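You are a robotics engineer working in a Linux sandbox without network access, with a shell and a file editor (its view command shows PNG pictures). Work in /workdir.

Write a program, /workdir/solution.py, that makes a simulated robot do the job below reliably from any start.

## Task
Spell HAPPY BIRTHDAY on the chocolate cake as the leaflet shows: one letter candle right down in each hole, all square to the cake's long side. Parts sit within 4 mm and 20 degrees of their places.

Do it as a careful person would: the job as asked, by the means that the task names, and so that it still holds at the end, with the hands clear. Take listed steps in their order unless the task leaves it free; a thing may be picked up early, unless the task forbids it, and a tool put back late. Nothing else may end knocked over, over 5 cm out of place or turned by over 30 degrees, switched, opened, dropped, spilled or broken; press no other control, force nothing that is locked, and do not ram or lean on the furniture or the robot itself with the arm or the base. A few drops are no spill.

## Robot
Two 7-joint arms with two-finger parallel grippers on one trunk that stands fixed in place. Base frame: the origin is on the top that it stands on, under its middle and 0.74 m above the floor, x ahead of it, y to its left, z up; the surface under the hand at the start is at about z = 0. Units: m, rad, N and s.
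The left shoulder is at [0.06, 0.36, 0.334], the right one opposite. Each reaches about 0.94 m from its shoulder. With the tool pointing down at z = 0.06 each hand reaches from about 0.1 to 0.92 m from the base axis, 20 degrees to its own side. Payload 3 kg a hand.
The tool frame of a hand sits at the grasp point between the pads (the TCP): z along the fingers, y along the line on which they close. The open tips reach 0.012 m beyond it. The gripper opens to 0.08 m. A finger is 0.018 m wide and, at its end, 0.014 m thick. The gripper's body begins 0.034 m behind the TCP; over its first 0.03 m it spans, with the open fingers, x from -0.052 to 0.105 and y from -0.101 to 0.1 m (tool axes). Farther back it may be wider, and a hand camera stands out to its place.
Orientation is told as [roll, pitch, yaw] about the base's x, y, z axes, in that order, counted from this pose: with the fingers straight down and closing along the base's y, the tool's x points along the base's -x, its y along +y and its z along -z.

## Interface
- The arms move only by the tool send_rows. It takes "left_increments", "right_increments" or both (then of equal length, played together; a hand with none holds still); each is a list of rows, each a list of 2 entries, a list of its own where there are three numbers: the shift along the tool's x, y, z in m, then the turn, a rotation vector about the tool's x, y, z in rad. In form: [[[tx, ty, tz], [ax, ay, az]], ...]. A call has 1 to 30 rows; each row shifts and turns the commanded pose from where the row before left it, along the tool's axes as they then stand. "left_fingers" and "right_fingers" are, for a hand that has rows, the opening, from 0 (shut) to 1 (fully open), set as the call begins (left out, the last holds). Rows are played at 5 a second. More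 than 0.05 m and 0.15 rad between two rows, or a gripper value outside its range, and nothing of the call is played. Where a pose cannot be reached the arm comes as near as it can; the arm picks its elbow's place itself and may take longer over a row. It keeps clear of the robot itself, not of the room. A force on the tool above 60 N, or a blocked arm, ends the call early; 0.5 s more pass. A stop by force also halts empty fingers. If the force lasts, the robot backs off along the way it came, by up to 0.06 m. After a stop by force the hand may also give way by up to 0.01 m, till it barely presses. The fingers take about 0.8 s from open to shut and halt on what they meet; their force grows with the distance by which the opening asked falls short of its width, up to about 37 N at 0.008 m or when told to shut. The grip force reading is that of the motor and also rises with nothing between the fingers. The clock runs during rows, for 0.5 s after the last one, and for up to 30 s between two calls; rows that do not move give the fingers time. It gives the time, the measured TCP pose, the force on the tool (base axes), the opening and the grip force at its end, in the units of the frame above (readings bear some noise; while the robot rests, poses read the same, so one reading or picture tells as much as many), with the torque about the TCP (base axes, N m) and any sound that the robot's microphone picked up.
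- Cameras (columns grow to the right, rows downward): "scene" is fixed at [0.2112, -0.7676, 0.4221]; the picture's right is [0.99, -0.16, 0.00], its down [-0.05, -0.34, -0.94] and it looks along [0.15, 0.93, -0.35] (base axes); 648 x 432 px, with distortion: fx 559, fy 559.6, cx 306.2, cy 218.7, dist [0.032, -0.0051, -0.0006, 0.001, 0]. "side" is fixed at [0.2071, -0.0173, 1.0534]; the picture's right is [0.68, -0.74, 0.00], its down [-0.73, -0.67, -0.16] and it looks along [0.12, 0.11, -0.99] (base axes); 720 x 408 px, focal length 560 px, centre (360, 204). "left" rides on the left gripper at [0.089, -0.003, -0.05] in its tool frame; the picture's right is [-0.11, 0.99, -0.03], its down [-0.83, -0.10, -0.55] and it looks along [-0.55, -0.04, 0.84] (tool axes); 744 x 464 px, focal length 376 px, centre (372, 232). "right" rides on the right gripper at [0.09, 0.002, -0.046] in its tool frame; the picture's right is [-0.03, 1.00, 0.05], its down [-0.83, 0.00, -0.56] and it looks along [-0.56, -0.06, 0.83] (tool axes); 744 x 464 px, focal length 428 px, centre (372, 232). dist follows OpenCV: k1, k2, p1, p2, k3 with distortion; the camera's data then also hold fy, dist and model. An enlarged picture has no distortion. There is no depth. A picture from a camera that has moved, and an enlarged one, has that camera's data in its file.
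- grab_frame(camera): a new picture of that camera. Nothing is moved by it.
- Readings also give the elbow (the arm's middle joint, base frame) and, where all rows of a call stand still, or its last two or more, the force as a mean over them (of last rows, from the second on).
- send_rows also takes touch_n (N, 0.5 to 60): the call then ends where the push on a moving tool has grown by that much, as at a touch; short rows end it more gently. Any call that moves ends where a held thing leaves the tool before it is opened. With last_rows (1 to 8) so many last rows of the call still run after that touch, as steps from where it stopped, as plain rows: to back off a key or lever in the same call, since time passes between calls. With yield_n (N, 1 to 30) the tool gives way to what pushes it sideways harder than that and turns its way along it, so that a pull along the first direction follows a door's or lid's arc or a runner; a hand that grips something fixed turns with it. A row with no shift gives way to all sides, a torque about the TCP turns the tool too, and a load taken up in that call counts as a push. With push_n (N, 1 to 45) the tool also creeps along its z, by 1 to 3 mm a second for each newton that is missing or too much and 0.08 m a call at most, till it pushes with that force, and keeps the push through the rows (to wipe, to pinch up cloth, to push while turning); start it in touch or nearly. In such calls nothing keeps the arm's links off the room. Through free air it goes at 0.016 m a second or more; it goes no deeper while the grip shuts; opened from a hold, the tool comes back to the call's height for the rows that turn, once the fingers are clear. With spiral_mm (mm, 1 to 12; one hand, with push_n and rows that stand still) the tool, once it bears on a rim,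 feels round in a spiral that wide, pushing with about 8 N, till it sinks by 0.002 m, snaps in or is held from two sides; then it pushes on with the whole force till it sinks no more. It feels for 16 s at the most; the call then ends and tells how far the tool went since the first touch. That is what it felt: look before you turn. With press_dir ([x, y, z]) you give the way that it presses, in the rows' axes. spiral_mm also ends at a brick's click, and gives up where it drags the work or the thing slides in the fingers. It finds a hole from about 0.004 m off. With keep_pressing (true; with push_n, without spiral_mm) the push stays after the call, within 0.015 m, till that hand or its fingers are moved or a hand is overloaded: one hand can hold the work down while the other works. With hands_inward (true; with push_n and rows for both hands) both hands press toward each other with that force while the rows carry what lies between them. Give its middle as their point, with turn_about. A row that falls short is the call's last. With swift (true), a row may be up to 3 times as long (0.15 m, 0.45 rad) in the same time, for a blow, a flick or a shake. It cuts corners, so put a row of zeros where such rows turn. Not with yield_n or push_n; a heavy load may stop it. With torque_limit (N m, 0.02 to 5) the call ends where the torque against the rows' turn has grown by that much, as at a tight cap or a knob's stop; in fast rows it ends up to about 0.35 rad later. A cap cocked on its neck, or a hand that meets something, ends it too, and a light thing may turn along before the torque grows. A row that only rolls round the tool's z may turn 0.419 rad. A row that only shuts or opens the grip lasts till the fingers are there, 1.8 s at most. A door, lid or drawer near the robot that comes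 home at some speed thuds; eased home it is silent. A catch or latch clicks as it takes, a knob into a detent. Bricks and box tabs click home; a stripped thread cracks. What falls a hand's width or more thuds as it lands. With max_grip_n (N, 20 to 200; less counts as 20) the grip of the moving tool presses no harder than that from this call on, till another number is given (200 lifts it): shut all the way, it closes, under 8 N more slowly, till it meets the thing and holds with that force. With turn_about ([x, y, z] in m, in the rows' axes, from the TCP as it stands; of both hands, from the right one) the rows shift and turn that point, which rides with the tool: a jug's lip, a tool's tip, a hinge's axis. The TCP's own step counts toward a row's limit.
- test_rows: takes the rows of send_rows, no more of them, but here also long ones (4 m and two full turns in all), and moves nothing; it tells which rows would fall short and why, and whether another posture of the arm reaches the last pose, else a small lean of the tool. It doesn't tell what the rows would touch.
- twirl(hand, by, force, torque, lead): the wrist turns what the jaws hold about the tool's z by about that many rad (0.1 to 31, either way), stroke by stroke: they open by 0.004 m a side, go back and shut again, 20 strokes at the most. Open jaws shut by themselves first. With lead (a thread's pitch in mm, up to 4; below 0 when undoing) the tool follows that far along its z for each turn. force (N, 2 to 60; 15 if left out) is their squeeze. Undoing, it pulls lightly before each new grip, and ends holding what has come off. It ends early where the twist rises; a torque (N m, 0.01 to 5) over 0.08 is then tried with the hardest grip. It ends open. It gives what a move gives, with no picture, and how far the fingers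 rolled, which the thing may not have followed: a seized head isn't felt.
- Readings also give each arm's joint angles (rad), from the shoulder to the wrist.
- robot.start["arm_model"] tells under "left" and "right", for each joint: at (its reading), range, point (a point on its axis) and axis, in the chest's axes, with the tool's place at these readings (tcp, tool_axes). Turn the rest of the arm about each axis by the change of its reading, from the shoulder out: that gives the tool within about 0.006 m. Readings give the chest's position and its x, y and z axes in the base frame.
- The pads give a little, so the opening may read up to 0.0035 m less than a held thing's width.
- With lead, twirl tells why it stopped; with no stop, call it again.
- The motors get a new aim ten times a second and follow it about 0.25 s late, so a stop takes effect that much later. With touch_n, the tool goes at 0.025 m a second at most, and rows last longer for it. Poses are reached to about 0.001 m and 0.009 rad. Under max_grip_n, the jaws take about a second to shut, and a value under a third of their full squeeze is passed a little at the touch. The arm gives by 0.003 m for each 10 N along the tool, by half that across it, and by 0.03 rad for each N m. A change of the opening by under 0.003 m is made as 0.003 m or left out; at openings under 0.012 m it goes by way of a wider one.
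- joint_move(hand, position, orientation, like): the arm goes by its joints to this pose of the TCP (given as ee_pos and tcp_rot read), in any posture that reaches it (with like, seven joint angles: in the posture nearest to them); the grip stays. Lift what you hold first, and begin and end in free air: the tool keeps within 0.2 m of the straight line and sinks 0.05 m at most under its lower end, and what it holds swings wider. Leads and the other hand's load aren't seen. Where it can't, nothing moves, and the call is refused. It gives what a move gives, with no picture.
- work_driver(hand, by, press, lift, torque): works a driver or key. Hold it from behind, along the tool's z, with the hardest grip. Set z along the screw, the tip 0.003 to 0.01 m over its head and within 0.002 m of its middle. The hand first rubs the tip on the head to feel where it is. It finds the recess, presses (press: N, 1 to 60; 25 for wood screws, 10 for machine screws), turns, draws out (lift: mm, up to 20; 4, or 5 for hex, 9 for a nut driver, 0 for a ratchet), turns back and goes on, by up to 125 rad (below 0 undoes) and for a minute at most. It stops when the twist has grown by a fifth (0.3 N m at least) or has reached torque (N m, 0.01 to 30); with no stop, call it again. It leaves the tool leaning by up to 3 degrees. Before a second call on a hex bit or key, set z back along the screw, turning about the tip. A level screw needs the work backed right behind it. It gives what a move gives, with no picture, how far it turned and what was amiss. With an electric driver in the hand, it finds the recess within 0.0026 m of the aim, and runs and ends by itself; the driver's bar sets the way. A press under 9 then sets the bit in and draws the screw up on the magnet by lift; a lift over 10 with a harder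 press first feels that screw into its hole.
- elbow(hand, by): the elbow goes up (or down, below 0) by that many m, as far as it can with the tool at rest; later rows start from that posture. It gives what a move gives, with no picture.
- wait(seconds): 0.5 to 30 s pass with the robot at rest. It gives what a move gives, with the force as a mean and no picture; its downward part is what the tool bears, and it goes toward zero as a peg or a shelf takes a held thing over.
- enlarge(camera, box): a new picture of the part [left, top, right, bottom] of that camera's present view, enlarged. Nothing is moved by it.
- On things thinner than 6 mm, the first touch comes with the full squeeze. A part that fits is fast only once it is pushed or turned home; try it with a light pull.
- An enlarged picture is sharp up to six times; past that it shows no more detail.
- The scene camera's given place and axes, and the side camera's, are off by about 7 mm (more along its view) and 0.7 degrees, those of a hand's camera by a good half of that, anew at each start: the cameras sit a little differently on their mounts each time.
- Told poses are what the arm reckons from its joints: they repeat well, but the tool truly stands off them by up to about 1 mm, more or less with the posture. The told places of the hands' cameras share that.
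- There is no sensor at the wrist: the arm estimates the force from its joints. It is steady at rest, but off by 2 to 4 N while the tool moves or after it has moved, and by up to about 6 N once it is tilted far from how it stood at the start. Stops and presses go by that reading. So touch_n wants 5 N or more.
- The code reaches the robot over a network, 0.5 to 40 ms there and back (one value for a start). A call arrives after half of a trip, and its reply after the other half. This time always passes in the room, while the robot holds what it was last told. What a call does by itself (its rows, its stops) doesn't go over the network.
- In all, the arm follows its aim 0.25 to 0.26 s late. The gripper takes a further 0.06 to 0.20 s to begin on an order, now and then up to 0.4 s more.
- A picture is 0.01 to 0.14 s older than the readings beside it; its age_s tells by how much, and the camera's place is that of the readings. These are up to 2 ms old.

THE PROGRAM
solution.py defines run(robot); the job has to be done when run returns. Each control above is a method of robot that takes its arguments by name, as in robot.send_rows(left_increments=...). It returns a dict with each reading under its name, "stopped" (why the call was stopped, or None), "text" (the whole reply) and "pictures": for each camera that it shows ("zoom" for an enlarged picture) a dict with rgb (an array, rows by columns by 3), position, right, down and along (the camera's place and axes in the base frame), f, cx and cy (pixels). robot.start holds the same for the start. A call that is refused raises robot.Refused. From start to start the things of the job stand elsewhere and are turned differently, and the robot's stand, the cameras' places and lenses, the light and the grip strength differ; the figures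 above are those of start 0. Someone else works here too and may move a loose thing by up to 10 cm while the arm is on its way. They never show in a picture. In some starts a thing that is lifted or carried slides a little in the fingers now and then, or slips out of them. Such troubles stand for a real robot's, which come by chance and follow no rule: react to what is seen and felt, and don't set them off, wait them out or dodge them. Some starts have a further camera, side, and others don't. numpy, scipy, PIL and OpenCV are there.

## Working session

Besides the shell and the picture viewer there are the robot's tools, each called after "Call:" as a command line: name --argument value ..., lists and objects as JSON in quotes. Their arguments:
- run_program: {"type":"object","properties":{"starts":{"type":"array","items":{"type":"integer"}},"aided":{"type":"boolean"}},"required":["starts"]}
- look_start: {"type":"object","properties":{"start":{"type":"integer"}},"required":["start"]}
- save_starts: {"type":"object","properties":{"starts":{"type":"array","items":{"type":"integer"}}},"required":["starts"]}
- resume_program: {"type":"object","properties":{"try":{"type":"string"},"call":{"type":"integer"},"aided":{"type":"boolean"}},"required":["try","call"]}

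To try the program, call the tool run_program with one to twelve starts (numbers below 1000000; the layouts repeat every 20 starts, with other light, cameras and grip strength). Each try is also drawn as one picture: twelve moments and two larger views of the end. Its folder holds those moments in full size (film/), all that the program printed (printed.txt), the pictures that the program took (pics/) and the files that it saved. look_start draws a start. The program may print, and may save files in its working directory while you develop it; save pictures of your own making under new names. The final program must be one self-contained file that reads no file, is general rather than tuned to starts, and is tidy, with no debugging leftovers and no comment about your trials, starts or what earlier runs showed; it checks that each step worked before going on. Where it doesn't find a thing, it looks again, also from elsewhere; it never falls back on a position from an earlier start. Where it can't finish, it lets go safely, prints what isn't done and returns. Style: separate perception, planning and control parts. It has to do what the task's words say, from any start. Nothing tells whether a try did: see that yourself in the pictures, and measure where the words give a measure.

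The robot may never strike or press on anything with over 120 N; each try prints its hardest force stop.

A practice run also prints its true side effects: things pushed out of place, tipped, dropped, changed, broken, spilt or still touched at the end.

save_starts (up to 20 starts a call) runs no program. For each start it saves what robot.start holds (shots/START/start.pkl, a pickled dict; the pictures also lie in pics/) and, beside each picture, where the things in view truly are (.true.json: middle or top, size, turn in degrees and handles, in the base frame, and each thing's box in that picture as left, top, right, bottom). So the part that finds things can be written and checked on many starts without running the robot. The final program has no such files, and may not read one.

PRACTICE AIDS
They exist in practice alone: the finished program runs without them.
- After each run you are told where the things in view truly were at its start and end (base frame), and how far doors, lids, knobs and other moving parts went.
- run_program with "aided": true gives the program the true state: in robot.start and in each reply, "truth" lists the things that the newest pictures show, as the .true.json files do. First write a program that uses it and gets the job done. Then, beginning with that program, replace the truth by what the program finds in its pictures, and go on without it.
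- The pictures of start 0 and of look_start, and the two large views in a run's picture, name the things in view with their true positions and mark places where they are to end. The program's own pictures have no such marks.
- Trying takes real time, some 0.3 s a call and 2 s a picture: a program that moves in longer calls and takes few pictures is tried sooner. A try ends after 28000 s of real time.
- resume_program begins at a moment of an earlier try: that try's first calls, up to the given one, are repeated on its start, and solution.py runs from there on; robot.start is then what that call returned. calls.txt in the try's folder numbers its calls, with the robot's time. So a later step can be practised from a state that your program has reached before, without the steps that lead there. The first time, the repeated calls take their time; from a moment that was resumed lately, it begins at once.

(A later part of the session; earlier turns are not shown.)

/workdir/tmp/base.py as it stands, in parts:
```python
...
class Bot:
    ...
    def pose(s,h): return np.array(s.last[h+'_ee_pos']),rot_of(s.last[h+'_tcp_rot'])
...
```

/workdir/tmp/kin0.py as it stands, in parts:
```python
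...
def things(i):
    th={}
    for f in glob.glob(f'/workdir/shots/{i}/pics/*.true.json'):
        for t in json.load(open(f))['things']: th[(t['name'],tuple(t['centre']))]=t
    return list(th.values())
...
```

```bash
mkdir -p /workdir/src && cd /workdir && cat > src/a_head.py <<'E'
"""Spell HAPPY BIRTHDAY on the cake with the letter candles.

One hand carries a candle while the other hand's camera watches. Both cameras measure the spike
against the rings on the cake, and the spike is then led down into its hole.

Parts: geometry, models of the things, perception, planning, control, and the job itself.
"""
from dataclasses import dataclass, field, replace
from itertools import product

import cv2
import numpy as np
from scipy.optimize import least_squares, linear_sum_assignment
from scipy.sparse.csgraph import dijkstra
from scipy.spatial.transform import Rotation

HANDS = ("left", "right")
OTHER = {"left": "right", "right": "left"}
SIDE = {"left": 1.0, "right": -1.0}
MM = 0.001
X, Y, Z = np.eye(3)
TOOL_DOWN = np.diag([-1.0, 1.0, -1.0])


class Setback(Exception):
    """A step did not work; the job takes stock and tries again."""


# ======================================================================================
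# Geometry
# ======================================================================================

def unit(v):
    v = np.asarray(v, float)
    return v / np.maximum(np.linalg.norm(v, axis=-1, keepdims=True), 1e-12)


def turn(rotvec):
    return Rotation.from_rotvec(rotvec).as_matrix()


def rotvec_of(matrix):
    return Rotation.from_matrix(matrix).as_rotvec()


def angle_between(a, b):
    return float(np.arccos(np.clip(unit(a) @ unit(b), -1, 1)))


def swing(a, b):
    """The smallest rotation that takes direction a to direction b."""
    return turn(unit(np.cross(a, b)) * angle_between(a, b))


def direction(azimuth, elevation):
    return np.array([np.cos(azimuth) * np.cos(elevation), np.sin(azimuth) * np.cos(elevation), np.sin(elevation)])


class Pose:
    """A rigid transform: rotation R, then shift p."""

    def __init__(self, p=(0, 0, 0), R=np.eye(3)):
        self.p, self.R = np.array(p, float), np.array(R, float)

    def __matmul__(self, other):
        return Pose(self(other.p), self.R @ other.R)

    def __call__(self, points):
        return np.asarray(points) @ self.R.T + self.p

    def inv(self):
        return Pose(-self.R.T @ self.p, self.R.T)

    def local(self, points):
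        return (np.asarray(points) - self.p) @ self.R

    def shifted(self, shift):
        return Pose(self.p + shift, self.R)

    def nudged(self, twist):
        """Moved by (shift, rotation vector) in its own axes."""
        return self @ Pose(twist[:3], turn(twist[3:6]))


@dataclass
class Box:
    pose: Pose
    half: np.ndarray

    @staticmethod
    def between(frame, low, high):
        low, high = np.asarray(low, float), np.asarray(high, float)
        return Box(frame @ Pose((low + high) / 2), np.abs(high - low) / 2)

    def distance(self, points):
        d = np.abs(self.pose.local(points)) - self.half
        return np.linalg.norm(np.maximum(d, 0), axis=-1) + np.minimum(d.max(axis=-1), 0)

    def hides(self, eye, points):
        """For each point, whether the box lies on the line of sight to it."""
        start = self.pose.local(eye)
        step = self.pose.local(points) - start
        step = np.where(np.abs(step) < 1e-9, 1e-9, step)
        a, b = (-self.half - start) / step, (self.half - start) / step
        enter, leave = np.minimum(a, b).max(axis=-1), np.maximum(a, b).min(axis=-1)
        return (enter < leave) & (enter < 1) & (leave > 0)


def hidden(eye, points, boxes):
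    mask = np.zeros(np.shape(points)[:-1], bool)
    for box in boxes:
        mask |= box.hides(eye, points)
    return mask


E
cat > tmp/feas.py <<'E'
import sys; sys.path.insert(0,'/workdir/tmp')
from kin0 import *
exec(open('/workdir/src/a_head.py').read())
# clearance of straight-down face grip to the leaflet
g=np.array([[x,y,z] for x in(-0.03,0.03) for y in np.linspace(-0.102,0.102,5) for z in(-0.034,-0.07,-0.1)]+[[0.12,y,-0.04] for y in(-.02,.02)])
for i in range(20):
    T=things(i); L=[t for t in T if 'leaflet' in t['name']][0]
    F=Pose([*L['centre'][:2],L['foot_top_z'][0]],turn(Z*np.radians(L['yaw']+90)))
    b=Box(F@Pose([0,0,0.133],turn(Y*np.arctan2(0.193,0.265))),np.array([0.003,0.21,0.164]))
    out=[]
    for t in T:
        if 'letter' in t['name']:
            d=[b.distance(Pose(np.array(t['centre'])+[0,0,0.02],turn(Z*np.radians(t['yaw']+k))@TOOL_DOWN)(g)).min() for k in(0,180)]
            if min(d)<0.06: out.append((t['name'][7],np.round(d,3).tolist()))
    print(i,out)
E
python3 tmp/feas.py
```

```text
0 [('a', [0.032, 0.032]), ('t', [0.047, 0.047])]
1 []
2 [('d', [0.049, 0.049])]
3 []
4 [('h', [0.055, 0.055])]
5 []
6 []
7 [('a', [0.054, 0.054])]
8 [('a', [0.056, 0.056]), ('y', [0.057, 0.057])]
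9 [('d', [0.044, 0.044])]
10 [('h', [0.028, 0.028]), ('d', [0.011, 0.011])]
11 []
12 [('d', [0.054, 0.054])]
13 [('a', [0.051, 0.051]), ('t', [0.056, 0.056])]
14 [('t', [0.055, 0.055])]
15 [('h', [0.057, 0.057])]
16 [('h', [0.044, 0.044]), ('d', [0.034, 0.034])]
17 [('d', [0.046, 0.046])]
18 [('d', [0.052, 0.052])]
19 [('a', [0.057, 0.057]), ('y', [0.043, 0.043]), ('t', [0.036, 0.036])]
```

```bash
cd /workdir && cat > src/d_plan.py <<'E'
# ======================================================================================
# Planning: postures and paths
# ======================================================================================

def hand_spheres(opening, mount):
    """Spheres (x, y, z, radius) in the tool frame that cover the fingers, the gripper and its camera."""
    balls = []
    for side in (-1, 1):
        balls += [(0, side * (opening / 2 + 0.007), 0.003, 0.009), (0, side * (opening / 2 + 0.014), -0.018, 0.013)]
        balls += [(x, side * 0.091, -0.045, 0.012) for x in (-0.01, 0.01)]
        balls += [(side * 0.04, 0, -0.14, 0.046)]
    balls += [(0, y, -0.058, 0.025) for y in np.linspace(-0.078, 0.078, 7)]
    balls += [(0, y, -0.088, 0.031) for y in np.linspace(-0.074, 0.074, 5)]
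    balls += [(-0.04, 0, -0.066, 0.024), (0.06, 0, -0.085, 0.02), (*mount([0, 0, -0.016]), 0.026)]
    return np.array(balls)


class Chain:
    """Kinematics and bulk of one arm, for many postures at once."""

    def __init__(self, model, chest):
        self.at = np.array(model["at"])
        self.low, self.high = np.array(model["range"]).T
        self.points = chest(model["point"])
        self.axes = unit(np.array(model["axis"]) @ chest.R.T)
        self.tool = chest @ Pose(model["tcp"], Rotation.from_matrix(np.transpose(model["tool_axes"])).as_matrix())
        self.skew = np.array([np.cross(np.eye(3), axis) for axis in self.axes])
        self.shoulder = self.points[0]
        self.column = np.array([(*self.shoulder[:2], z, r) for z, r in
                                ((0.02, 0.078), (0.07, 0.07), (0.12, 0.062), (0.16, 0.06), (0.2, 0.064), (0.25, 0.072))])

    def forward(self, q):
        """Tool places, tool axes, joint points and joint axes."""
        delta = np.atleast_2d(q) - self.at
        R, shift = np.tile(np.eye(3), (len(delta), 1, 1)), np.zeros((len(delta), 3))
        points, axes = [], []
        for point, axis, skew, angle in zip(self.points, self.axes, self.skew, delta.T[..., None, None]):
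            points.append(R @ point + shift)
            axes.append(R @ axis)
            R = R @ (np.eye(3) + np.sin(angle) * skew + (1 - np.cos(angle)) * (skew @ skew))
            shift = points[-1] - R @ point
        return R @ self.tool.p + shift, R @ self.tool.R, np.stack(points, 1), np.stack(axes, 1)

    def pose(self, q):
        place, R, _, _ = self.forward(q)
        return Pose(place[0], R[0])

    def inverse(self, goal, seeds, rounds=50, margin=0.03):
        """The posture that each seed leads to, and whether it reaches the goal."""
        low, high = self.low + margin, self.high - margin
        q = np.clip(np.atleast_2d(seeds), low, high)
        for _ in range(rounds):
            place, R, points, axes = self.forward(q)
            error = np.c_[goal.p - place, 0.3 * rotvec_of(goal.R @ R.transpose(0, 2, 1))]
            if np.abs(error).max() < 2e-5:
                break
            J = np.concatenate([np.cross(axes, place[:, None] - points), 0.3 * axes], 2)
            for _ in range(2):
                step = (J @ np.linalg.solve(J.transpose(0, 2, 1) @ J + 1e-4 * np.eye(6), error[..., None]))[..., 0]
                J = J * ~(((q <= low) & (step < 0)) | ((q >= high) & (step > 0)))[..., None]
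            step *= np.minimum(1, 0.4 / np.abs(step).max(1, keepdims=True).clip(1e-9))
            q = np.clip(q + step, low, high)
        return q, np.linalg.norm(error, axis=1) < 3e-4

    def slack(self, q):
        return np.minimum(q - self.low, self.high - q)

    def spheres(self, q, tool_balls):
        """Spheres of the upper arm, the forearm with the wrist, and the hand: each (postures, n, 4)."""
        place, R, points, axes = self.forward(q)
        shoulder, upper, elbow, wrist = (points[:, j] for j in (0, 2, 3, 4))
        fore = wrist + axes[:, 4] * np.sum((elbow - wrist) * axes[:, 4], 1, keepdims=True)
        knuckle = place + R[:, :, 2] * np.sum((wrist - place) * R[:, :, 2], 1, keepdims=True)

        def pack(balls):
            return np.stack([np.c_[centre, np.full(len(centre), radius)] for centre, radius in balls], 1)

        upper_arm = [(shoulder + k * 0.065 * axes[:, 1], 0.065) for k in (-1, 0, 1)]
        upper_arm += [(shoulder + t * (upper - shoulder), 0.064) for t in (0.25, 0.5, 0.75)]
        upper_arm += [(elbow + k * 0.05 * axes[:, 3], 0.065) for k in (-1, 1)]
        forearm = [(fore + t * (wrist - fore), 0.06) for t in (0.25, 0.42, 0.6, 0.8, 1)]
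        forearm += [(fore + t * (wrist - fore) + k * 0.075 * axes[:, 5], 0.048) for t in (0.75, 1) for k in (-1, 1)]
        forearm += [(knuckle + t * R[:, :, 2], 0.05) for t in (-0.04, 0, 0.05)]
        centres = place[:, None] + tool_balls[:, :3] @ R.transpose(0, 2, 1)
        radii = np.broadcast_to(tool_balls[:, 3:], (*centres.shape[:2], 1))
        return pack(upper_arm), pack(forearm), np.concatenate([centres, radii], 2)


def sphere_gap(a, b):
    """The least gap between two sets of spheres, for each posture."""
    a, b = a[..., :, None, :], b[..., None, :, :]
    return (np.linalg.norm(a[..., :3] - b[..., :3], axis=-1) - a[..., 3] - b[..., 3]).min(axis=(-1, -2))


class Space:
    """Where one arm is free to go, among the room's boxes and with the other arm at rest."""

    LINK_MARGIN = 0.012
    ARM_MARGIN = 0.025

    def __init__(self, chain, tool_balls, boxes, other_arm):
        self.chain, self.tool_balls, self.boxes, self.other_arm = chain, tool_balls, boxes, other_arm
        self.random = np.random.default_rng(0)

    def hand_clearance(self, pose):
        balls = np.c_[pose(self.tool_balls[:, :3]), self.tool_balls[:, 3]]
        gaps = [(box.distance(balls[:, :3]) - balls[:, 3]).min() for box in self.boxes]
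        return min(*gaps, sphere_gap(balls, self.chain.column), sphere_gap(balls, self.other_arm))

    def clearance(self, q):
        upper_arm, forearm, hand = self.chain.spheres(q, self.tool_balls)
        links = np.concatenate([upper_arm[:, 3:], forearm], 1) + [0, 0, 0, self.LINK_MARGIN]
        balls = np.concatenate([links, hand], 1)
        gaps = [(box.distance(balls[..., :3]) - balls[..., 3]).min(1) for box in self.boxes]
        outer = np.concatenate([forearm[:, 4:5], forearm[:, -3:], hand], 1)
        gaps += [sphere_gap(outer, self.chain.column), sphere_gap(outer, upper_arm[:, :6]),
                 sphere_gap(hand, forearm[:, :3]), sphere_gap(balls, self.other_arm) - self.ARM_MARGIN]
        return np.min(gaps, axis=0)

    def postures(self, poses, near, least=0.002, seeds=40):
        """Postures at the first pose from which the arm can follow all poses: (cost, posture), best first."""
        chain = self.chain
        spread = self.random.uniform(-1, 1, (seeds, 7)) * [1.3, 0.9, 1.3, 0.6, 2.8, 0.9, 2.6] + [0, 0, 0, 2.3, 0, 0.7, -0.8]
        q = first = np.vstack([near, spread])
        cost = np.zeros(len(q))
        for k, pose in enumerate(poses):
            before = q
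            q, reached = chain.inverse(pose, q, rounds=12 if k else 40)
            if not k:
                first = before = q
            good = reached & (np.abs(q - before).max(1) < 0.7)
            if not good.any():
                return []
            first, q, cost = first[good], q[good], cost[good]
            gap = self.clearance(q)
            elbow_height = chain.forward(q)[2][:, 3, 2]
            strain = (np.maximum(0, 1 - chain.slack(q) / [0.4, 0.4, 0.4, 0.2, 0.4, 0.4, 0.4]) ** 2).sum(1)
            cost = np.maximum(cost, 4 * strain + 50 * np.maximum(0, 0.03 - gap) + 6 * np.maximum(0, 0.58 - elbow_height))
            first, q, cost = first[gap > least], q[gap > least], cost[gap > least]
            if not len(q):
                return []
        cost += 0.12 * np.linalg.norm(first - near, axis=1) + 0.1 * (np.abs(first[:, 2]) + np.abs(first[:, 4]))
        return [(cost[i], first[i]) for i in np.argsort(cost)]

    def is_free(self, a, b, least):
        """Whether the straight way in joint space is clear; near its ends it may be as tight as they are."""
        steps = int(np.abs(b - a).max() / 0.04) + 3
        gap = self.clearance(np.linspace(a, b, steps))
        ramp = np.arange(steps) * 0.001 - 0.003
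        return bool((gap >= np.minimum(least, np.minimum(gap[0] + ramp, gap[-1] + ramp[::-1]))).all())

    def path(self, start, goal, least=0.012):
        """Postures that lead from start to goal, or None."""
        if self.is_free(start, goal, least):
            return [start, goal]
        nodes = [start, goal]
        for t, rise in product((0, 0.25, 0.5, 0.75, 1), (0.05, 0.1, 0.2)):
            q = start + t * (goal - start)
            nodes.append(self.chain.inverse(self.chain.pose(q).shifted(rise * Z), q)[0][0])
        for spread in (0.0, 0.3, 0.7):
            extra = start + self.random.uniform(0, 1, (60, 1)) * (goal - start) + self.random.normal(0, spread, (60, 7))
            nodes = np.vstack([nodes, np.clip(extra, self.chain.low + 0.1, self.chain.high - 0.1)[:60 if spread else 0]])
            nodes = nodes[(self.clearance(nodes) > least) | (np.arange(len(nodes)) < 2)]
            route = self.shortest_route(nodes, least)
            if route:
                return route
        return None

    def shortest_route(self, nodes, least):
        """Searches from node 0 to node 1, checking only the legs that a shortest route uses."""
        length = np.linalg.norm((nodes[:, None] - nodes) * [1, 1, 1, 1, 0.5, 0.7, 0.3], axis=2) + 0.1
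        checked = set()
        for _ in range(120):
            _, before = dijkstra(length, indices=0, return_predecessors=True)
            if before[1] < 0:
                return None
            route = [1]
            while route[0]:
                route.insert(0, before[route[0]])
            for a, b in zip(route, route[1:]):
                if (a, b) not in checked and not self.is_free(nodes[a], nodes[b], least):
                    length[a, b] = length[b, a] = 0
                    break
                checked.add((a, b))
            else:
                return list(nodes[route])
        return None


E
cat > tmp/feas2.py <<'E'
import sys,time; sys.path.insert(0,'/workdir/tmp')
from kin0 import things,start
for f in('a_head','d_plan'): exec(open(f'/workdir/src/{f}.py').read())
mount=Pose([0.089,0,-0.05],np.array([[0,1,0],[-.83,0,-.55],[-.55,0,.83]]).T)
def boxes(T,skip=None):
    B=[]
    for t in T:
        if t is skip: continue
        if 'leaflet' in t['name']:
            F=Pose([*t['centre'][:2],t['foot_top_z'][0]],turn(Z*np.radians(t['yaw']+90)))
            B.append(Box(F@Pose([0,0,0.133],turn(Y*np.arctan2(0.193,0.265))),np.array([0.003,0.21,0.164])))
            B.append(Box.between(Pose(),[-1,-2,-1],[2,2,t['foot_top_z'][0]]))
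        else: B.append(Box(Pose(t['centre'],turn(Z*np.radians(t['yaw']))),np.array(t['size'])/2))
    B.append(Box.between(Pose(),[-0.3,-0.04,0],[0.1,0.04,1.2]))
    return B
for i in [2,9,12,15,0]:
    T=things(i); s=start(i); chest=Pose(s['chest position'])
    ch={h:Chain(s['arm_model'][h],chest) for h in HANDS}
    for t in T:
        if 'letter' not in t['name']: continue
        h='left' if t['centre'][1]>0.05 else 'right'
        r=np.linalg.norm(np.array(t['centre'][:2])-ch[h].shoulder[:2])
        if r>0.225: continue
        sp=Space(ch[h],hand_spheres(0.03,mount),boxes(T,t),ch[OTHER[h]].column)
        print(i,t['name'][7],h,round(r,3))
        for k in(0,180):
            g=Pose(np.array(t['centre'])+[0,0,0.023],turn(Z*np.radians(t['yaw']+k))@TOOL_DOWN)
            t0=time.time(); P=sp.postures([g.shifted(Z*0.06),g.shifted(Z*0.03),g],ch[h].at)
            print('    ',k,round(sp.hand_clearance(g),3),len(P),[(round(c,2),np.round(q,2).tolist()) for c,q in P[:1]],round(time.time()-t0,2))
E
python3 tmp/feas2.py
```

```text
2 p right 0.208
     0 0.024 8 [(np.float64(4.67), [1.71, -0.44, -1.33, 2.9, 2.22, -0.55, -0.13])] 0.02
     180 0.024 4 [(np.float64(3.65), [-1.39, -0.18, 1.33, 2.81, -2.7, -0.41, 1.29])] 0.02
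2 b left 0.186
     0 0.022 0 [] 0.02
     180 0.022 0 [] 0.02
2 r right 0.155
     0 0.013 0 [] 0.02
     180 0.013 0 [] 0.02
2 a right 0.221
     0 0.024 11 [(np.float64(4.03), [2.04, -0.37, -1.42, 2.83, 2.33, -0.51, -0.32])] 0.02
     180 0.024 5 [(np.float64(4.06), [1.85, 0.17, -1.62, 2.76, -2.72, -0.42, 1.29])] 0.02
9 p right 0.203
     0 0.022 6 [(np.float64(3.24), [1.07, -0.22, -1.25, 2.84, 2.62, -0.42, -0.98])] 0.02
     180 0.022 3 [(np.float64(5.28), [1.44, 0.14, -1.94, 2.82, -2.8, -0.4, 1.03])] 0.02
9 r right 0.116
     0 -0.047 0 [] 0.01
     180 -0.047 0 [] 0.01
9 a right 0.193
     0 0.022 3 [(np.float64(3.82), [1.73, 0.23, -1.99, 2.87, -2.61, -0.42, -2.37])] 0.02
     180 0.022 3 [(np.float64(4.01), [-1.36, -0.2, 1.13, 2.86, -2.68, -0.4, 0.87])] 0.02
12 b left 0.176
     0 0.024 0 [] 0.02
     180 0.024 0 [] 0.02
12 r right 0.203
     0 0.022 1 [(np.float64(2.64), [-1.05, 0.25, 1.78, 2.86, 2.49, -0.41, -0.22])] 0.02
     180 0.022 1 [(np.float64(3.67), [2.09, 0.16, -1.74, 2.83, -2.7, -0.38, 1.49])] 0.02
12 h left 0.195
     0 0.024 0 [] 0.02
     180 0.024 0 [] 0.02
12 y left 0.208
     0 0.024 7 [(np.float64(2.76), [1.71, 0.3, -1.75, 2.86, -2.39, -0.44, 1.14])] 0.02
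     180 0.024 9 [(np.float64(5.2), [-1.29, 0.11, 1.62, 2.79, 2.83, -0.37, -0.64])] 0.02
15 b left 0.178
     0 0.011 0 [] 0.02
     180 0.011 0 [] 0.02
15 r right 0.194
     0 0.024 3 [(np.float64(3.71), [-0.98, -0.3, 1.24, 2.9, -2.43, -0.44, -2.18])] 0.02
     180 0.024 2 [(np.float64(3.46), [2.19, 0.26, -1.91, 2.88, -2.51, -0.42, 1.05])] 0.02
0 b left 0.212
     0 0.023 6 [(np.float64(4.17), [-1.27, -0.41, 1.34, 2.88, -2.27, -0.54, 0.92])] 0.02
     180 0.023 13 [(np.float64(5.57), [2.02, 0.13, -1.79, 2.78, -2.82, -0.41, -1.55])] 0.02
```

```bash
cd /workdir && python3 - <<'E'
s=open('tmp/feas2.py').read()
s=s[:s.index('for i in [2,9')]+'''
for i in range(20):
    T=things(i); s=start(i); chest=Pose(s['chest position'])
    ch={h:Chain(s['arm_model'][h],chest) for h in HANDS}
    for t in T:
        if 'letter' not in t['name']: continue
        own='left' if t['centre'][1]>0.05 else 'right'
        r=np.linalg.norm(np.array(t['centre'][:2])-ch[own].shoulder[:2])
        res={}
        for h in HANDS:
          oa=np.vstack([ch[OTHER[h]].column]+[x[0] for x in ch[OTHER[h]].spheres([0,-0.7,0,2.0,0,1.5,0],hand_spheres(0.03,mount))])
          sp=Space(ch[h],hand_spheres(0.03,mount),boxes(T,t),oa)
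          for k in(0,180):
            for tilt in (0,12,24):
              g=Pose(np.array(t['centre'])+[0,0,0.023],turn(Z*np.radians(t['yaw']+k))@TOOL_DOWN@turn(Y*np.radians(tilt)))
              if sp.hand_clearance(g)<0.002: continue
              P=sp.postures([g.shifted(Z*0.045),g.shifted(Z*0.02),g],ch[h].at)
              if P: res[(h==own,k,tilt)]=round(float(P[0][0]),1)
        if min([v for k,v in res.items() if k[0] and k[2]==0],default=9)>3:
            f=lambda o:min([(v,k[1:]) for k,v in res.items() if k[0]==o],default=None)
            print(i,t['name'][7],round(r,3),'own',f(True),'other',f(False))
'''
open('tmp/feas3.py','w').write(s)
E
python3 tmp/feas3.py
```

```text
1 r 0.186 own (5.1, (0, 0)) other (1.6, (180, 24))
2 b 0.186 own (3.6, (0, 12)) other (1.6, (0, 24))
2 r 0.155 own (4.2, (180, 12)) other (2.3, (180, 24))
5 p 0.269 own (1.7, (0, 24)) other (1.2, (180, 0))
5 h 0.26 own (2.1, (180, 24)) other (2.2, (0, 12))
8 r 0.172 own (2.9, (180, 12)) other (1.9, (180, 24))
9 r 0.116 own None other None
10 p 0.255 own (2.1, (0, 24)) other (0.8, (180, 0))
10 b 0.186 own (3.4, (180, 0)) other (1.4, (0, 24))
12 b 0.176 own (6.3, (0, 12)) other (2.1, (0, 12))
12 h 0.195 own (2.3, (180, 12)) other None
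14 p 0.264 own (1.9, (180, 24)) other (1.1, (180, 0))
14 b 0.187 own (2.6, (180, 12)) other None
15 p 0.257 own (2.1, (0, 12)) other (1.3, (0, 12))
15 b 0.178 own (3.2, (180, 12)) other None
18 p 0.255 own (2.4, (0, 12)) other (1.2, (180, 0))
18 b 0.186 own (2.8, (180, 12)) other None
18 y 0.259 own (2.9, (0, 12)) other (1.7, (180, 0))
```

```bash
cd /workdir && python3 - <<'E'
s=open('src/d_plan.py').read()
s=s.replace('''    def slack(self, q):''','''    def solutions(self, goal, samples=150):
        """All postures that reach the goal, sampled over the last joint's range."""
        place, R, points, axes = (part[0] for part in self.forward(np.zeros(7)))
        shoulder, elbow, wrist, flange = points[[0, 3, 4, 6]]
        sign = np.sign(axes[0, 2])
        q7 = np.tile(np.linspace(self.low[6], self.high[6], samples), 2)
        whole, unrolled = goal @ Pose(place, R).inv(), turn(-q7[:, None] * axes[6])
        link6 = whole.R @ unrolled
        reach = shoulder - whole(flange + unrolled @ (wrist - flange))
        upper, fore = np.linalg.norm(shoulder - elbow), np.linalg.norm(wrist - elbow)
        bend = (upper ** 2 + fore ** 2 - np.sum(reach ** 2, 1)) / (2 * upper * fore)
        q4 = 2 * np.pi - angle_between(shoulder - elbow, wrist - elbow) - np.arccos(bend.clip(-1, 1))
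        a = np.einsum("nij,ni->nj", link6, reach)
        b = elbow - wrist + turn(-q4[:, None] * Y) @ (shoulder - elbow)
        pitch = b[:, 2] / np.hypot(a[:, 0], a[:, 2])
        q6 = np.repeat([1, -1], samples) * np.arccos(pitch.clip(-1, 1)) - np.arctan2(a[:, 0], a[:, 2])
        c = np.einsum("nij,nj->ni", turn(q6[:, None] * Y), a)
        q5 = np.arctan2(b[:, 1], b[:, 0]) - np.arctan2(c[:, 1], c[:, 0])
        link3 = link6 @ turn(-q6[:, None] * Y) @ turn(-q5[:, None] * Z) @ turn(-q4[:, None] * Y)
        q1, q2 = np.arctan2(link3[:, 1, 2], link3[:, 0, 2]), np.arccos(link3[:, 2, 2].clip(-1, 1))
        q3 = np.arctan2(link3[:, 2, 1], -link3[:, 2, 0])
        q = np.c_[sign * q1, q2, sign * q3, q4, sign * q5, q6, q7][(np.abs(bend) < 1) & (np.abs(pitch) < 1)]
        q = np.vstack([q, q * [1, -1, 1, 1, 1, 1, 1] + [np.pi, 0, np.pi, 0, 0, 0, 0]])
        q = (q - self.low) % (2 * np.pi) + self.low
        return q[self.slack(q).min(axis=1, initial=np.inf) > 0.03]

    def slack(self, q):''')
a=s.index('    def postures('); b=s.index('    def is_free(')
s=s[:a]+'''    def strain(self, q, gap):
        """How awkward each posture is: near joint limits, near obstacles, or with a low elbow."""
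        limits = (np.maximum(0, 1 - self.chain.slack(q) / [0.4, 0.4, 0.4, 0.2, 0.4, 0.4, 0.4]) ** 2).sum(1)
        elbow_height = self.chain.forward(q)[2][:, 3, 2]
        return (4 * limits + 50 * np.maximum(0, 0.025 - gap) + 4 * np.maximum(0, 0.56 - elbow_height)
                + 6 * np.maximum(0, 1.1 - q[:, 3]))

    def postures(self, poses, near, least=0.002):
        """Postures at the first pose from which the arm can follow all poses: (cost, posture), best first."""
        q = first = self.chain.solutions(poses[0])
        cost = np.zeros(len(q))
        for pose in poses:
            if not len(q):
                return []
            moved, reached = self.chain.inverse(pose, q, rounds=12)
            gap = self.clearance(moved)
            good = reached & (np.abs(moved - q).max(1) < 0.6) & (gap > least)
            first, q, cost = first[good], moved[good], np.maximum(cost, self.strain(moved, gap))[good]
        cost += 0.12 * np.linalg.norm(first - near, axis=1) + 0.1 * (np.abs(first[:, 2]) + np.abs(first[:, 4]))
        return [(cost[i], first[i]) for i in np.argsort(cost)]

'''+s[b:]
open('src/d_plan.py','w').write(s)
E
python3 - <<'E'
import sys; sys.path.insert(0,'/workdir/tmp')
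from kin0 import start
for f in('a_head','d_plan'): exec(open(f'/workdir/src/{f}.py').read())
s=start(0)
for h in HANDS:
    c=Chain(s['arm_model'][h],Pose(s['chest position'])); g=c.pose(c.at); q=c.solutions(g); print(len(q),np.abs(c.forward(q)[0]-g.p).max(),np.abs(c.forward(q)[1]-g.R).max(),np.abs(q-c.at).max(1).min())
E
sed -i 's/default=9)>3/default=9)>2/' tmp/feas3.py; time python3 tmp/feas3.py
```

```text
94 9.278595587380867e-05 0.0003808285769665831 0.020320055421203964
80 6.334345700198529e-05 0.00022937631202925497 0.28415025255165777
0 p 0.286 own (1.2, (0, 12)) other (0.7, (180, 0))
0 b 0.212 own (1.5, (180, 12)) other (0.8, (180, 0))
0 r 0.245 own (1.0, (180, 24)) other (0.5, (0, 0))
0 h 0.28 own (0.9, (180, 24)) other (1.9, (0, 24))
0 y 0.277 own (1.3, (0, 24)) other (1.0, (180, 0))
1 r 0.186 own (3.0, (180, 12)) other (1.0, (180, 24))
1 a 0.256 own (1.9, (0, 12)) other (0.6, (0, 0))
2 h 0.282 own (1.2, (180, 24)) other (0.9, (0, 0))
2 p 0.254 own (2.0, (0, 24)) other (0.7, (180, 0))
2 b 0.186 own (3.0, (0, 0)) other (0.9, (0, 12))
2 i 0.283 own (0.9, (0, 24)) other (1.9, (180, 24))
2 r 0.155 own (3.8, (180, 12)) other (1.8, (180, 24))
2 h 0.234 own (2.2, (0, 0)) other (1.4, (0, 12))
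2 a 0.221 own (1.6, (0, 12)) other (0.7, (0, 0))
2 y 0.239 own (1.6, (180, 12)) other (1.1, (180, 0))
3 p 0.255 own (0.9, (0, 12)) other (0.7, (0, 0))
3 b 0.222 own (1.9, (180, 12)) other (1.0, (0, 12))
3 r 0.255 own (0.8, (0, 12)) other (0.5, (0, 0))
4 b 0.262 own (0.8, (0, 24)) other (0.5, (180, 0))
5 p 0.269 own (1.5, (0, 24)) other (0.7, (180, 0))
5 h 0.26 own (2.0, (180, 24)) other (1.4, (0, 12))
5 a 0.28 own (0.9, (0, 24)) other (0.7, (0, 0))
5 y 0.261 own (1.5, (0, 24)) other (1.0, (180, 0))
6 h 0.275 own (1.2, (0, 24)) other (0.7, (180, 0))
7 p 0.272 own (1.7, (0, 24)) other (1.1, (180, 0))
7 b 0.196 own (1.9, (180, 12)) other (1.5, (0, 24))
7 h 0.274 own (0.9, (180, 24)) other None
7 y 0.266 own (1.6, (0, 24)) other (4.3, (0, 24))
8 r 0.172 own (2.8, (180, 12)) other (1.2, (180, 24))
9 h 0.28 own (1.4, (0, 24)) other (5.9, (180, 24))
9 b 0.285 own (0.9, (0, 12)) other (0.5, (0, 12))
9 r 0.116 own None other None
9 d 0.273 own (1.4, (0, 24)) other (1.3, (180, 12))
9 a 0.193 own (2.4, (0, 12)) other None
10 p 0.255 own (2.0, (0, 24)) other (0.4, (180, 0))
10 b 0.186 own (3.1, (0, 0)) other (0.9, (0, 24))
10 r 0.259 own (1.1, (0, 24)) other (0.6, (0, 0))
10 h 0.24 own (2.0, (0, 12)) other (1.0, (0, 12))
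10 y 0.241 own (1.6, (180, 12)) other (0.6, (180, 0))
11 p 0.28 own (0.7, (0, 24)) other (0.9, (180, 0))
11 h 0.233 own (1.7, (180, 12)) other (5.0, (0, 24))
11 y 0.254 own (1.1, (0, 24)) other (1.3, (180, 0))
12 p 0.259 own (1.4, (180, 24)) other (0.9, (0, 0))
12 y 0.271 own (1.3, (180, 24)) other (1.4, (0, 12))
12 b 0.176 own (3.6, (0, 12)) other (1.7, (0, 12))
12 t 0.281 own (1.3, (0, 24)) other (0.9, (180, 0))
12 h 0.195 own (1.8, (180, 12)) other None
12 a 0.272 own (1.0, (180, 24)) other (0.6, (0, 0))
13 p 0.276 own (1.2, (180, 24)) other (1.0, (180, 0))
13 y 0.282 own (1.3, (0, 24)) other (1.9, (0, 12))
14 p 0.264 own (1.8, (180, 24)) other (0.6, (180, 0))
14 b 0.187 own (2.1, (180, 12)) other None
14 h 0.284 own (0.7, (180, 24)) other (1.2, (0, 12))
14 y 0.269 own (1.9, (180, 24)) other (0.8, (180, 0))
15 p 0.266 own (1.6, (180, 24)) other (0.9, (0, 0))
15 p 0.257 own (1.9, (180, 24)) other (0.7, (180, 0))
15 b 0.178 own (2.9, (180, 12)) other None
15 r 0.194 own (2.0, (0, 12)) other (1.3, (180, 24))
15 a 0.269 own (2.0, (180, 24)) other (0.6, (0, 0))
15 y 0.27 own (1.5, (180, 24)) other (1.0, (180, 0))
16 b 0.275 own (0.6, (0, 24)) other (0.3, (180, 0))
17 p 0.275 own (1.4, (180, 24)) other (1.1, (180, 0))
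17 b 0.196 own (1.9, (180, 12)) other (1.9, (0, 24))
17 r 0.285 own (0.7, (180, 24)) other (0.5, (0, 0))
17 y 0.282 own (1.4, (180, 24)) other (2.4, (0, 24))
18 p 0.255 own (2.4, (0, 0)) other (0.6, (180, 0))
18 b 0.186 own (2.5, (180, 12)) other None
18 r 0.253 own (2.4, (0, 0)) other (0.8, (0, 0))
18 h 0.271 own (0.8, (180, 24)) other (1.7, (0, 24))
18 y 0.259 own (2.5, (0, 0)) other (1.0, (180, 0))
19 r 0.26 own (2.4, (0, 0)) other (1.2, (180, 24))
real	1m24.000s
user	1m23.557s
sys	0m0.604s
```

```bash
cd /workdir && cat > src/f_control.py <<'E'
# ======================================================================================
# Control
# ======================================================================================

class Rig:
    """The two arms: their readings and their moves."""

    def __init__(self, robot):
        self.robot, self.reading = robot, robot.start
        chest = Pose(self.reading["chest position"])
        self.chain = {hand: Chain(robot.start["arm_model"][hand], chest) for hand in HANDS}

    def tool(self, hand):
        R = Rotation.from_euler("xyz", self.reading[hand + "_tcp_rot"]).as_matrix() @ TOOL_DOWN
        return Pose(self.reading[hand + "_ee_pos"], R)

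    def joints(self, hand):
        return np.array(self.reading[hand + "_joint angles"])

    def width(self, hand):
        return self.reading[hand + "_width"]

    def force(self, hand):
        return np.array(self.reading.get(hand + "_mean force", self.reading[hand + "_ft_force"]))

    def play(self, hand, rows, **options):
        """Plays rows; gives the reason if they were stopped."""
        for first in range(0, len(rows), 30):
            try:
                self.reading = self.robot.send_rows(**{hand + "_increments": rows[first:first + 30]}, **options)
            except self.robot.Refused as refusal:
                raise Setback(f"the {hand} arm refused a move: {refusal}")
            if self.reading["stopped"]:
                break
        return self.reading["stopped"]

    def line(self, hand, goal, step=0.012, **options):
        """Moves the tool straight to the goal; gives the reason if it was stopped."""
        start = self.tool(hand)
        shift, rotation = goal.p - start.p, rotvec_of(start.R.T @ goal.R)
        count = max(1, int(np.ceil(max(np.linalg.norm(shift) / step, np.linalg.norm(rotation) / 0.1))))
        rows = [[((start.R @ turn(rotation * k / count)).T @ shift / count).tolist(), (rotation / count).tolist()]
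                for k in range(count)]
        return self.play(hand, rows, **options)

    def fingers(self, hand, opening, **options):
        rest = [[[0, 0, 0], [0, 0, 0]]] * 3
        self.play(hand, rest, **{hand + "_fingers": min(1.0, opening / 0.08)}, **options)

    def hop(self, hand, q):
        """Moves by the joints to this posture; gives the reason if it was stopped."""
        pose = self.chain[hand].pose(q)
        angles = Rotation.from_matrix(pose.R @ TOOL_DOWN).as_euler("xyz")
        try:
            self.reading = self.robot.joint_move(hand=hand, position=pose.p.tolist(), orientation=angles.tolist(),
                                                 like=q.tolist())
        except self.robot.Refused as refusal:
            raise Setback(f"the {hand} arm refused a move: {refusal}")
        return self.reading["stopped"]

    def follow(self, hand, path):
        """Goes along a path of postures in hops short enough to keep to it."""
        for a, b in zip(path, path[1:]):
            hops = int(np.abs((b - a) * [1, 1, 1, 1, 0.6, 0.8, 0.4]).max() / 0.7) + 1
            for q in np.linspace(a, b, hops + 1)[1:]:
                stop = self.hop(hand, q)
                if stop:
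                    raise Setback(f"the {hand} arm stopped on its way: {stop}")


E
python3 - <<'E'
import cv2,json,numpy as np
exec(open('/workdir/src/a_head.py').read())
c=json.load(open('runs/003_start0/pics/007_left.json'))
uv=np.array([[231.5,215],[271,205],[312,195],[354,185],[397.5,174],[442,162.5],[488,151],[535,139.5],[321.5,270.5],[359,262],[396.5,253.5],[435.5,245],[476,236]])
d=(uv[:,:1]-c['cx'])/c['f']*np.array(c['right'])+(uv[:,1:]-c['cy'])/c['f']*np.array(c['down'])+c['along']
P=c['position']+d*((0.074-c['position'][2])/d[:,2:])
print(np.round(Pose([0.383,0.068,0],turn(Z*np.radians(-81))).local(P)*1000,1))
E
```

```text
[[ 101.3  -38.1   74. ]
 [  72.1  -37.8   74. ]
 [  42.8  -37.3   74. ]
 [  13.5  -36.6   74. ]
 [ -16.2  -36.3   74. ]
 [ -45.7  -36.2   74. ]
 [ -75.3  -35.8   74. ]
 [-104.6  -35.3   74. ]
 [  58.4   25.7   74. ]
 [  28.5   26.    74. ]
 [  -0.7   26.3   74. ]
 [ -30.2   26.9   74. ]
 [ -60.2   27.4   74. ]]
```

```bash
cd /workdir && df -h . | tail -1 && cat > tmp/dev1.py <<'E'
import pickle, time
class Dev:
    def __init__(s,robot):
        s.robot=robot; s.rig=Rig(robot); s.log=[]; s.T={}; s.absorb(robot.start)
        s.mount={}
        for h in HANDS:
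            p=robot.start['pictures'][h]
            s.mount[h]=s.rig.tool(h).inv()@Pose(p['position'],Rotation.from_matrix(np.c_[p['right'],p['down'],p['along']]).as_matrix())
    def absorb(s,r):
        new={}
        for t in r.get('truth',[]): new.setdefault(t['name'],[]).append(t)
        for n,ts in new.items():
            old=s.T.setdefault(n,[])
            if len(ts)>=len(old): s.T[n]=ts
            else:
                for t in ts: old[int(np.argmin([np.linalg.norm(np.subtract(t['centre'],o['centre'])) for o in old]))]=t
    def boxes(s,skip=None):
        B=[]
        for t in sum(s.T.values(),[]):
            if t is skip: continue
            if 'leaflet' in t['name']:
                F=Pose([*t['centre'][:2],t['foot_top_z'][0]],turn(Z*np.radians(t['yaw']+90)))
                B.append(Box(F@Pose([0,0,0.133],turn(Y*np.arctan2(0.193,0.265))),np.array([0.003,0.21,0.164])))
                B.append(Box.between(Pose(),[-1,-2,-1],[2,2,t['foot_top_z'][0]]))
            elif t['centre'][2]<0.105: B.append(Box(Pose(t['centre'],turn(Z*np.radians(t['yaw']))),np.array(t['size'])/2))
        B.append(Box.between(Pose(),[-0.3,-0.04,0],[0.1,0.04,1.2]))
        B.append(Box.between(Pose(),[-1,0.66,0],[2,1,2])); B.append(Box.between(Pose(),[0.78,-1,0],[1,1,2]))
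        return B
    def space(s,h,skip=None,opening=None):
        o=OTHER[h]; r=s.rig
        oa=np.vstack([r.chain[o].column]+[x[0] for x in r.chain[o].spheres(r.joints(o),hand_spheres(r.width(o),s.mount[o]))])
        return Space(r.chain[h],hand_spheres(opening or r.width(h),s.mount[h]),s.boxes(skip),oa)
    def goq(s,h,q,skip=None):
        path=s.space(h,skip).path(s.rig.joints(h),np.array(q,float))
        if path is None: print('nopath'); return False
        t=s.rig.reading['t']
        try: s.rig.follow(h,path)
        except Setback as e: print('SETBACK',e,np.round(path,2),s.rig.joints(h)); return False
        g=s.rig.chain[h].pose(q); m=s.rig.tool(h)
        print('  go',h,len(path),'dt %.1f'%(s.rig.reading['t']-t),'dq',np.abs(s.rig.joints(h)-q).max().round(3),np.round((m.p-g.p)*1000,1),np.round(rotvec_of(g.R.T@m.R),3))
        return True
    def go(s,h,pose,maxcost=4):
        P=s.space(h).postures([pose],s.rig.joints(h),least=0.012)
        if not P or P[0][0]>maxcost: print('unreach',h,pose.p.round(2)); return False
        return s.goq(h,P[0][1])
    def viewpose(s,h,target,az,el,dist):
        along=-direction(np.radians(az),np.radians(el)); down=direction(np.radians(az),np.radians(el+90))
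        return Pose(target-along*dist,np.c_[np.cross(down,along),down,along])@s.mount[h].inv()
    def shot(s,tag,h,P=None,k=1):
        if k==1: r=s.robot.grab_frame(camera=h); p=r['pictures'][h]
        else:
            p=s.robot.start['pictures'][h]; d=(s.rig.tool(h)@s.mount[h]).local(P)
            u,v=p['cx']+p['f']*d[0]/d[2],p['cy']+p['f']*d[1]/d[2]; w,hh=744/k,464/k
            u=np.clip(u,w/2,744-w/2); v=np.clip(v,hh/2,464-hh/2)
            r=s.robot.enlarge(camera=h,box=[u-w/2,v-hh/2,u+w/2,v+hh/2]); p=r['pictures']['zoom']
        s.absorb(r); p=dict(p); p['rgb']=cv2.imencode('.png',p['rgb'])[1]
        s.log.append(dict(tag=tag,hand=h,pic=p,reading={k:v for k,v in s.rig.reading.items() if k not in('pictures','text')},truth=r.get('truth')))
    def save(s): pickle.dump(s.log,open('log.pkl','wb'))
READY=[0,-0.35,0,2.3,0,1.2,0]
E
cat > tmp/job1.py <<'E'
def run(robot):
    d=Dev(robot); rig=d.rig
    for h in HANDS:
        t=rig.tool(h); rig.line(h,Pose([t.p[0]-0.03,t.p[1],max(t.p[2],0.33)],t.R),step=0.03)
    for h in HANDS: d.goq(h,READY)
    for h in HANDS:
        S=SIDE[h]
        if d.go(h,d.viewpose(h,np.array([0.35,S*0.22,0.03]),180,80,0.46)): d.shot('survey',h)
        for y in (0.16,0.06):
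            if d.go(h,d.viewpose(h,np.array([0.52,S*0.03,0.08]),180-S*np.degrees(y/0.3),50,0.46)): d.shot('leaflet',h)
        c=d.T['chocolate sheet cake'][0]; C=np.array([*c['centre'][:2],c['foot_top_z'][1]])
        for az,el,dist in [(180,75,0.26),(135,55,0.24),(90,57,0.22),(90,80,0.26),(30,65,0.24),(-135,60,0.24),(-90,60,0.22),(-45,65,0.24)]:
            if d.go(h,d.viewpose(h,C,S*az,el,dist),3): d.shot('cake',h)
        c=d.T['large candle stand' if h=='left' else 'small candle stand'][0]; C=np.array([*c['centre'][:2],0.045])
        for az,el,dist in [(-90,60,0.27),(0,60,0.27),(-135,65,0.27)]:
            if d.go(h,d.viewpose(h,C,S*az,el,dist),3): d.shot('stand',h)
        d.goq(h,READY)
    d.save()
E
cat src/a_head.py src/d_plan.py src/f_control.py tmp/dev1.py tmp/job1.py > solution.py
```

```text
/dev/vda        252G  1.5G   80G   2% /
```

Call:
run_program --starts '[0]' --aided true

```text
start 0: the program ran to its end; ended at 100 s after 76 calls; force stops 0; side effects: none; picture: runs/005_start0/film.png
truly, at the start (base frame, m): chocolate sheet cake middle [0.383, 0.068, 0.037], turned -81.0 degrees; letter h candle middle [0.397, -0.239, 0.038], turned -90.0 degrees; letter a candle middle [0.412, 0.288, 0.038], turned -88.0 degrees; letter p candle middle [0.323, -0.245, 0.038], turned -94.0 degrees; letter p candle middle [0.337, 0.288, 0.038], turned -89.0 degrees; letter y candle middle [0.412, 0.407, 0.038], turned -102.0 degrees; letter b candle middle [0.26, 0.288, 0.038], turned -85.0 degrees; letter i candle middle [0.405, -0.297, 0.038], turned -70.0 degrees; letter r candle middle [0.24, -0.193, 0.038], turned -87.0 degrees; letter t candle middle [0.413, 0.348, 0.038], turned -95.0 degrees; letter h candle middle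 [0.336, 0.407, 0.038], turned -92.0 degrees; letter d candle middle [0.39, -0.176, 0.038], turned -73.0 degrees; letter a candle middle [0.315, -0.185, 0.038], turned -64.0 degrees; letter y candle middle [0.337, 0.346, 0.038], turned -81.0 degrees; large candle stand middle [0.337, 0.348, 0.013], turned -90.0 degrees; birthday greeting leaflet middle [0.609, 0.072, 0.133], turned -84.0 degrees
truly, at the end (base frame, m): chocolate sheet cake middle [0.383, 0.068, 0.037], turned -81.0 degrees; letter h candle middle [0.397, -0.239, 0.038], turned -90.0 degrees; letter a candle middle [0.412, 0.288, 0.038], turned -88.0 degrees; letter p candle middle [0.323, -0.245, 0.038], turned -94.0 degrees; letter p candle middle [0.337, 0.288, 0.038], turned -89.0 degrees; letter y candle middle [0.412, 0.407, 0.038], turned -102.0 degrees; letter b candle middle [0.26, 0.288, 0.038], turned -85.0 degrees; letter i candle middle [0.405, -0.297, 0.038], turned -70.0 degrees; letter r candle middle [0.24, -0.193, 0.038], turned -87.0 degrees; letter t candle middle [0.413, 0.348, 0.038], turned -95.0 degrees; letter h candle middle [0.336, 0.407, 0.038], turned -92.0 degrees; letter d candle middle [0.39, -0.176, 0.038], turned -73.0 degrees; letter a candle middle [0.315, -0.185, 0.038], turned -64.0 degrees; letter y candle middle [0.337, 0.346, 0.038], turned -81.0 degrees; large candle stand middle [0.337, 0.348, 0.013], turned -90.0 degrees; small candle stand middle [0.322, -0.246, 0.013], turned -84.0 degrees
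  go left 2 dt 1.1 dq 0.002 [0.1 0.1 0.2] [-0.    -0.001  0.   ]
  go right 2 dt 2.2 dq 0.007 [0.2 1.3 0.1] [0.006 0.001 0.002]
  go left 2 dt 1.5 dq 0.011 [-0.3  0.1 -0.1] [ 0.005 -0.001 -0.003]
  go left 2 dt 1.5 dq 0.018 [-0.5 -0.5  0.4] [-0.003 -0.    -0.001]
  go left 2 dt 1.5 dq 0.028 [-0.4  0.3 -0.4] [ 0.001  0.002 -0.001]
  go left 2 dt 1.6 dq 0.003 [ 0.2 -0.7 -0. ] [-0.002 -0.001  0.001]
  go left 2 dt 1.6 dq 0.028 [-0.  -0.2 -0.3] [-0.     0.002  0.004]
  go left 2 dt 1.8 dq 0.047 [-0.3  0.2 -0. ] [ 0.003 -0.002  0.001]
  go left 2 dt 3.0 dq 0.512 [ 0.   0.1 -0. ] [0.001 0.003 0.002]
  go left 2 dt 2.2 dq 0.012 [-0.1  0.1  0.2] [-0.003 -0.001 -0.001]
  go left 2 dt 5.9 dq 0.082 [-0.2 -0.4 -0.4] [-0.005  0.001 -0.002]
  go left 2 dt 8.7 dq 0.013 [ 0.1 -0.1 -0.1] [-0.001  0.001  0.001]
  go left 2 dt 2.7 dq 0.036 [ 0.1  0.1 -0.1] [-0.005 -0.001 -0.001]
unreach left [0.33 0.3  0.22]
  go left 2 dt 1.9 dq 0.003 [-0.5  0.3 -0.2] [-0.001  0.001 -0.001]
unreach left [0.31 0.33 0.23]
  go left 2 dt 4.8 dq 0.016 [-0.2  0.4 -0.4] [-0.     0.004 -0.002]
  go right 2 dt 1.4 dq 0.014 [ 0.6  1.2 -0.1] [-0.001 -0.007  0.001]
  go right 2 dt 2.2 dq 0.013 [-0.3  0.4 -0.1] [-0.    -0.002  0.003]
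  go right 2 dt 1.5 dq 0.034 [ 0.3  0.3 -0.1] [ 0.006 -0.     0.003]
  go right 2 dt 2.8 dq 0.01 [ 0.5  0.5 -0.5] [0.001 0.001 0.001]
  go right 2 dt 1.6 dq 0.18 [ 0.2  0.2 -0.3] [-0.001  0.002 -0.002]
  go right 2 dt 1.8 dq 0.112 [0.8 0.  0.3] [ 0.002 -0.    -0.002]
  go right 2 dt 1.6 dq 0.008 [-0.4 -0.1  0.5] [-0.001 -0.     0.001]
  go right 2 dt 2.2 dq 0.054 [0.1 0.3 0.5] [ 0.001  0.001 -0.001]
  go right 2 dt 5.8 dq 0.146 [ 0.1 -0.3  0.1] [-0.    -0.001  0.002]
  go right 2 dt 8.8 dq 0.006 [0.2 0.5 0. ] [-0.    -0.003  0.002]
  go right 2 dt 1.8 dq 0.007 [ 0.2 -0.5  0.4] [-0.001  0.001 -0.001]
  go right 3 dt 8.9 dq 0.046 [ 0.1 -0.2  0.4] [-0. -0. -0.]
  go right 2 dt 6.9 dq 0.036 [ 0.7 -0.2  0.3] [-0.002 -0.004  0.002]
  go right 2 dt 5.7 dq 0.048 [ 0.5 -0.3 -0.1] [ 0.001 -0.003  0.001]
  go right 2 dt 2.9 dq 0.003 [ 0.6  0.2 -0.2] [-0.     0.001 -0.002]
```

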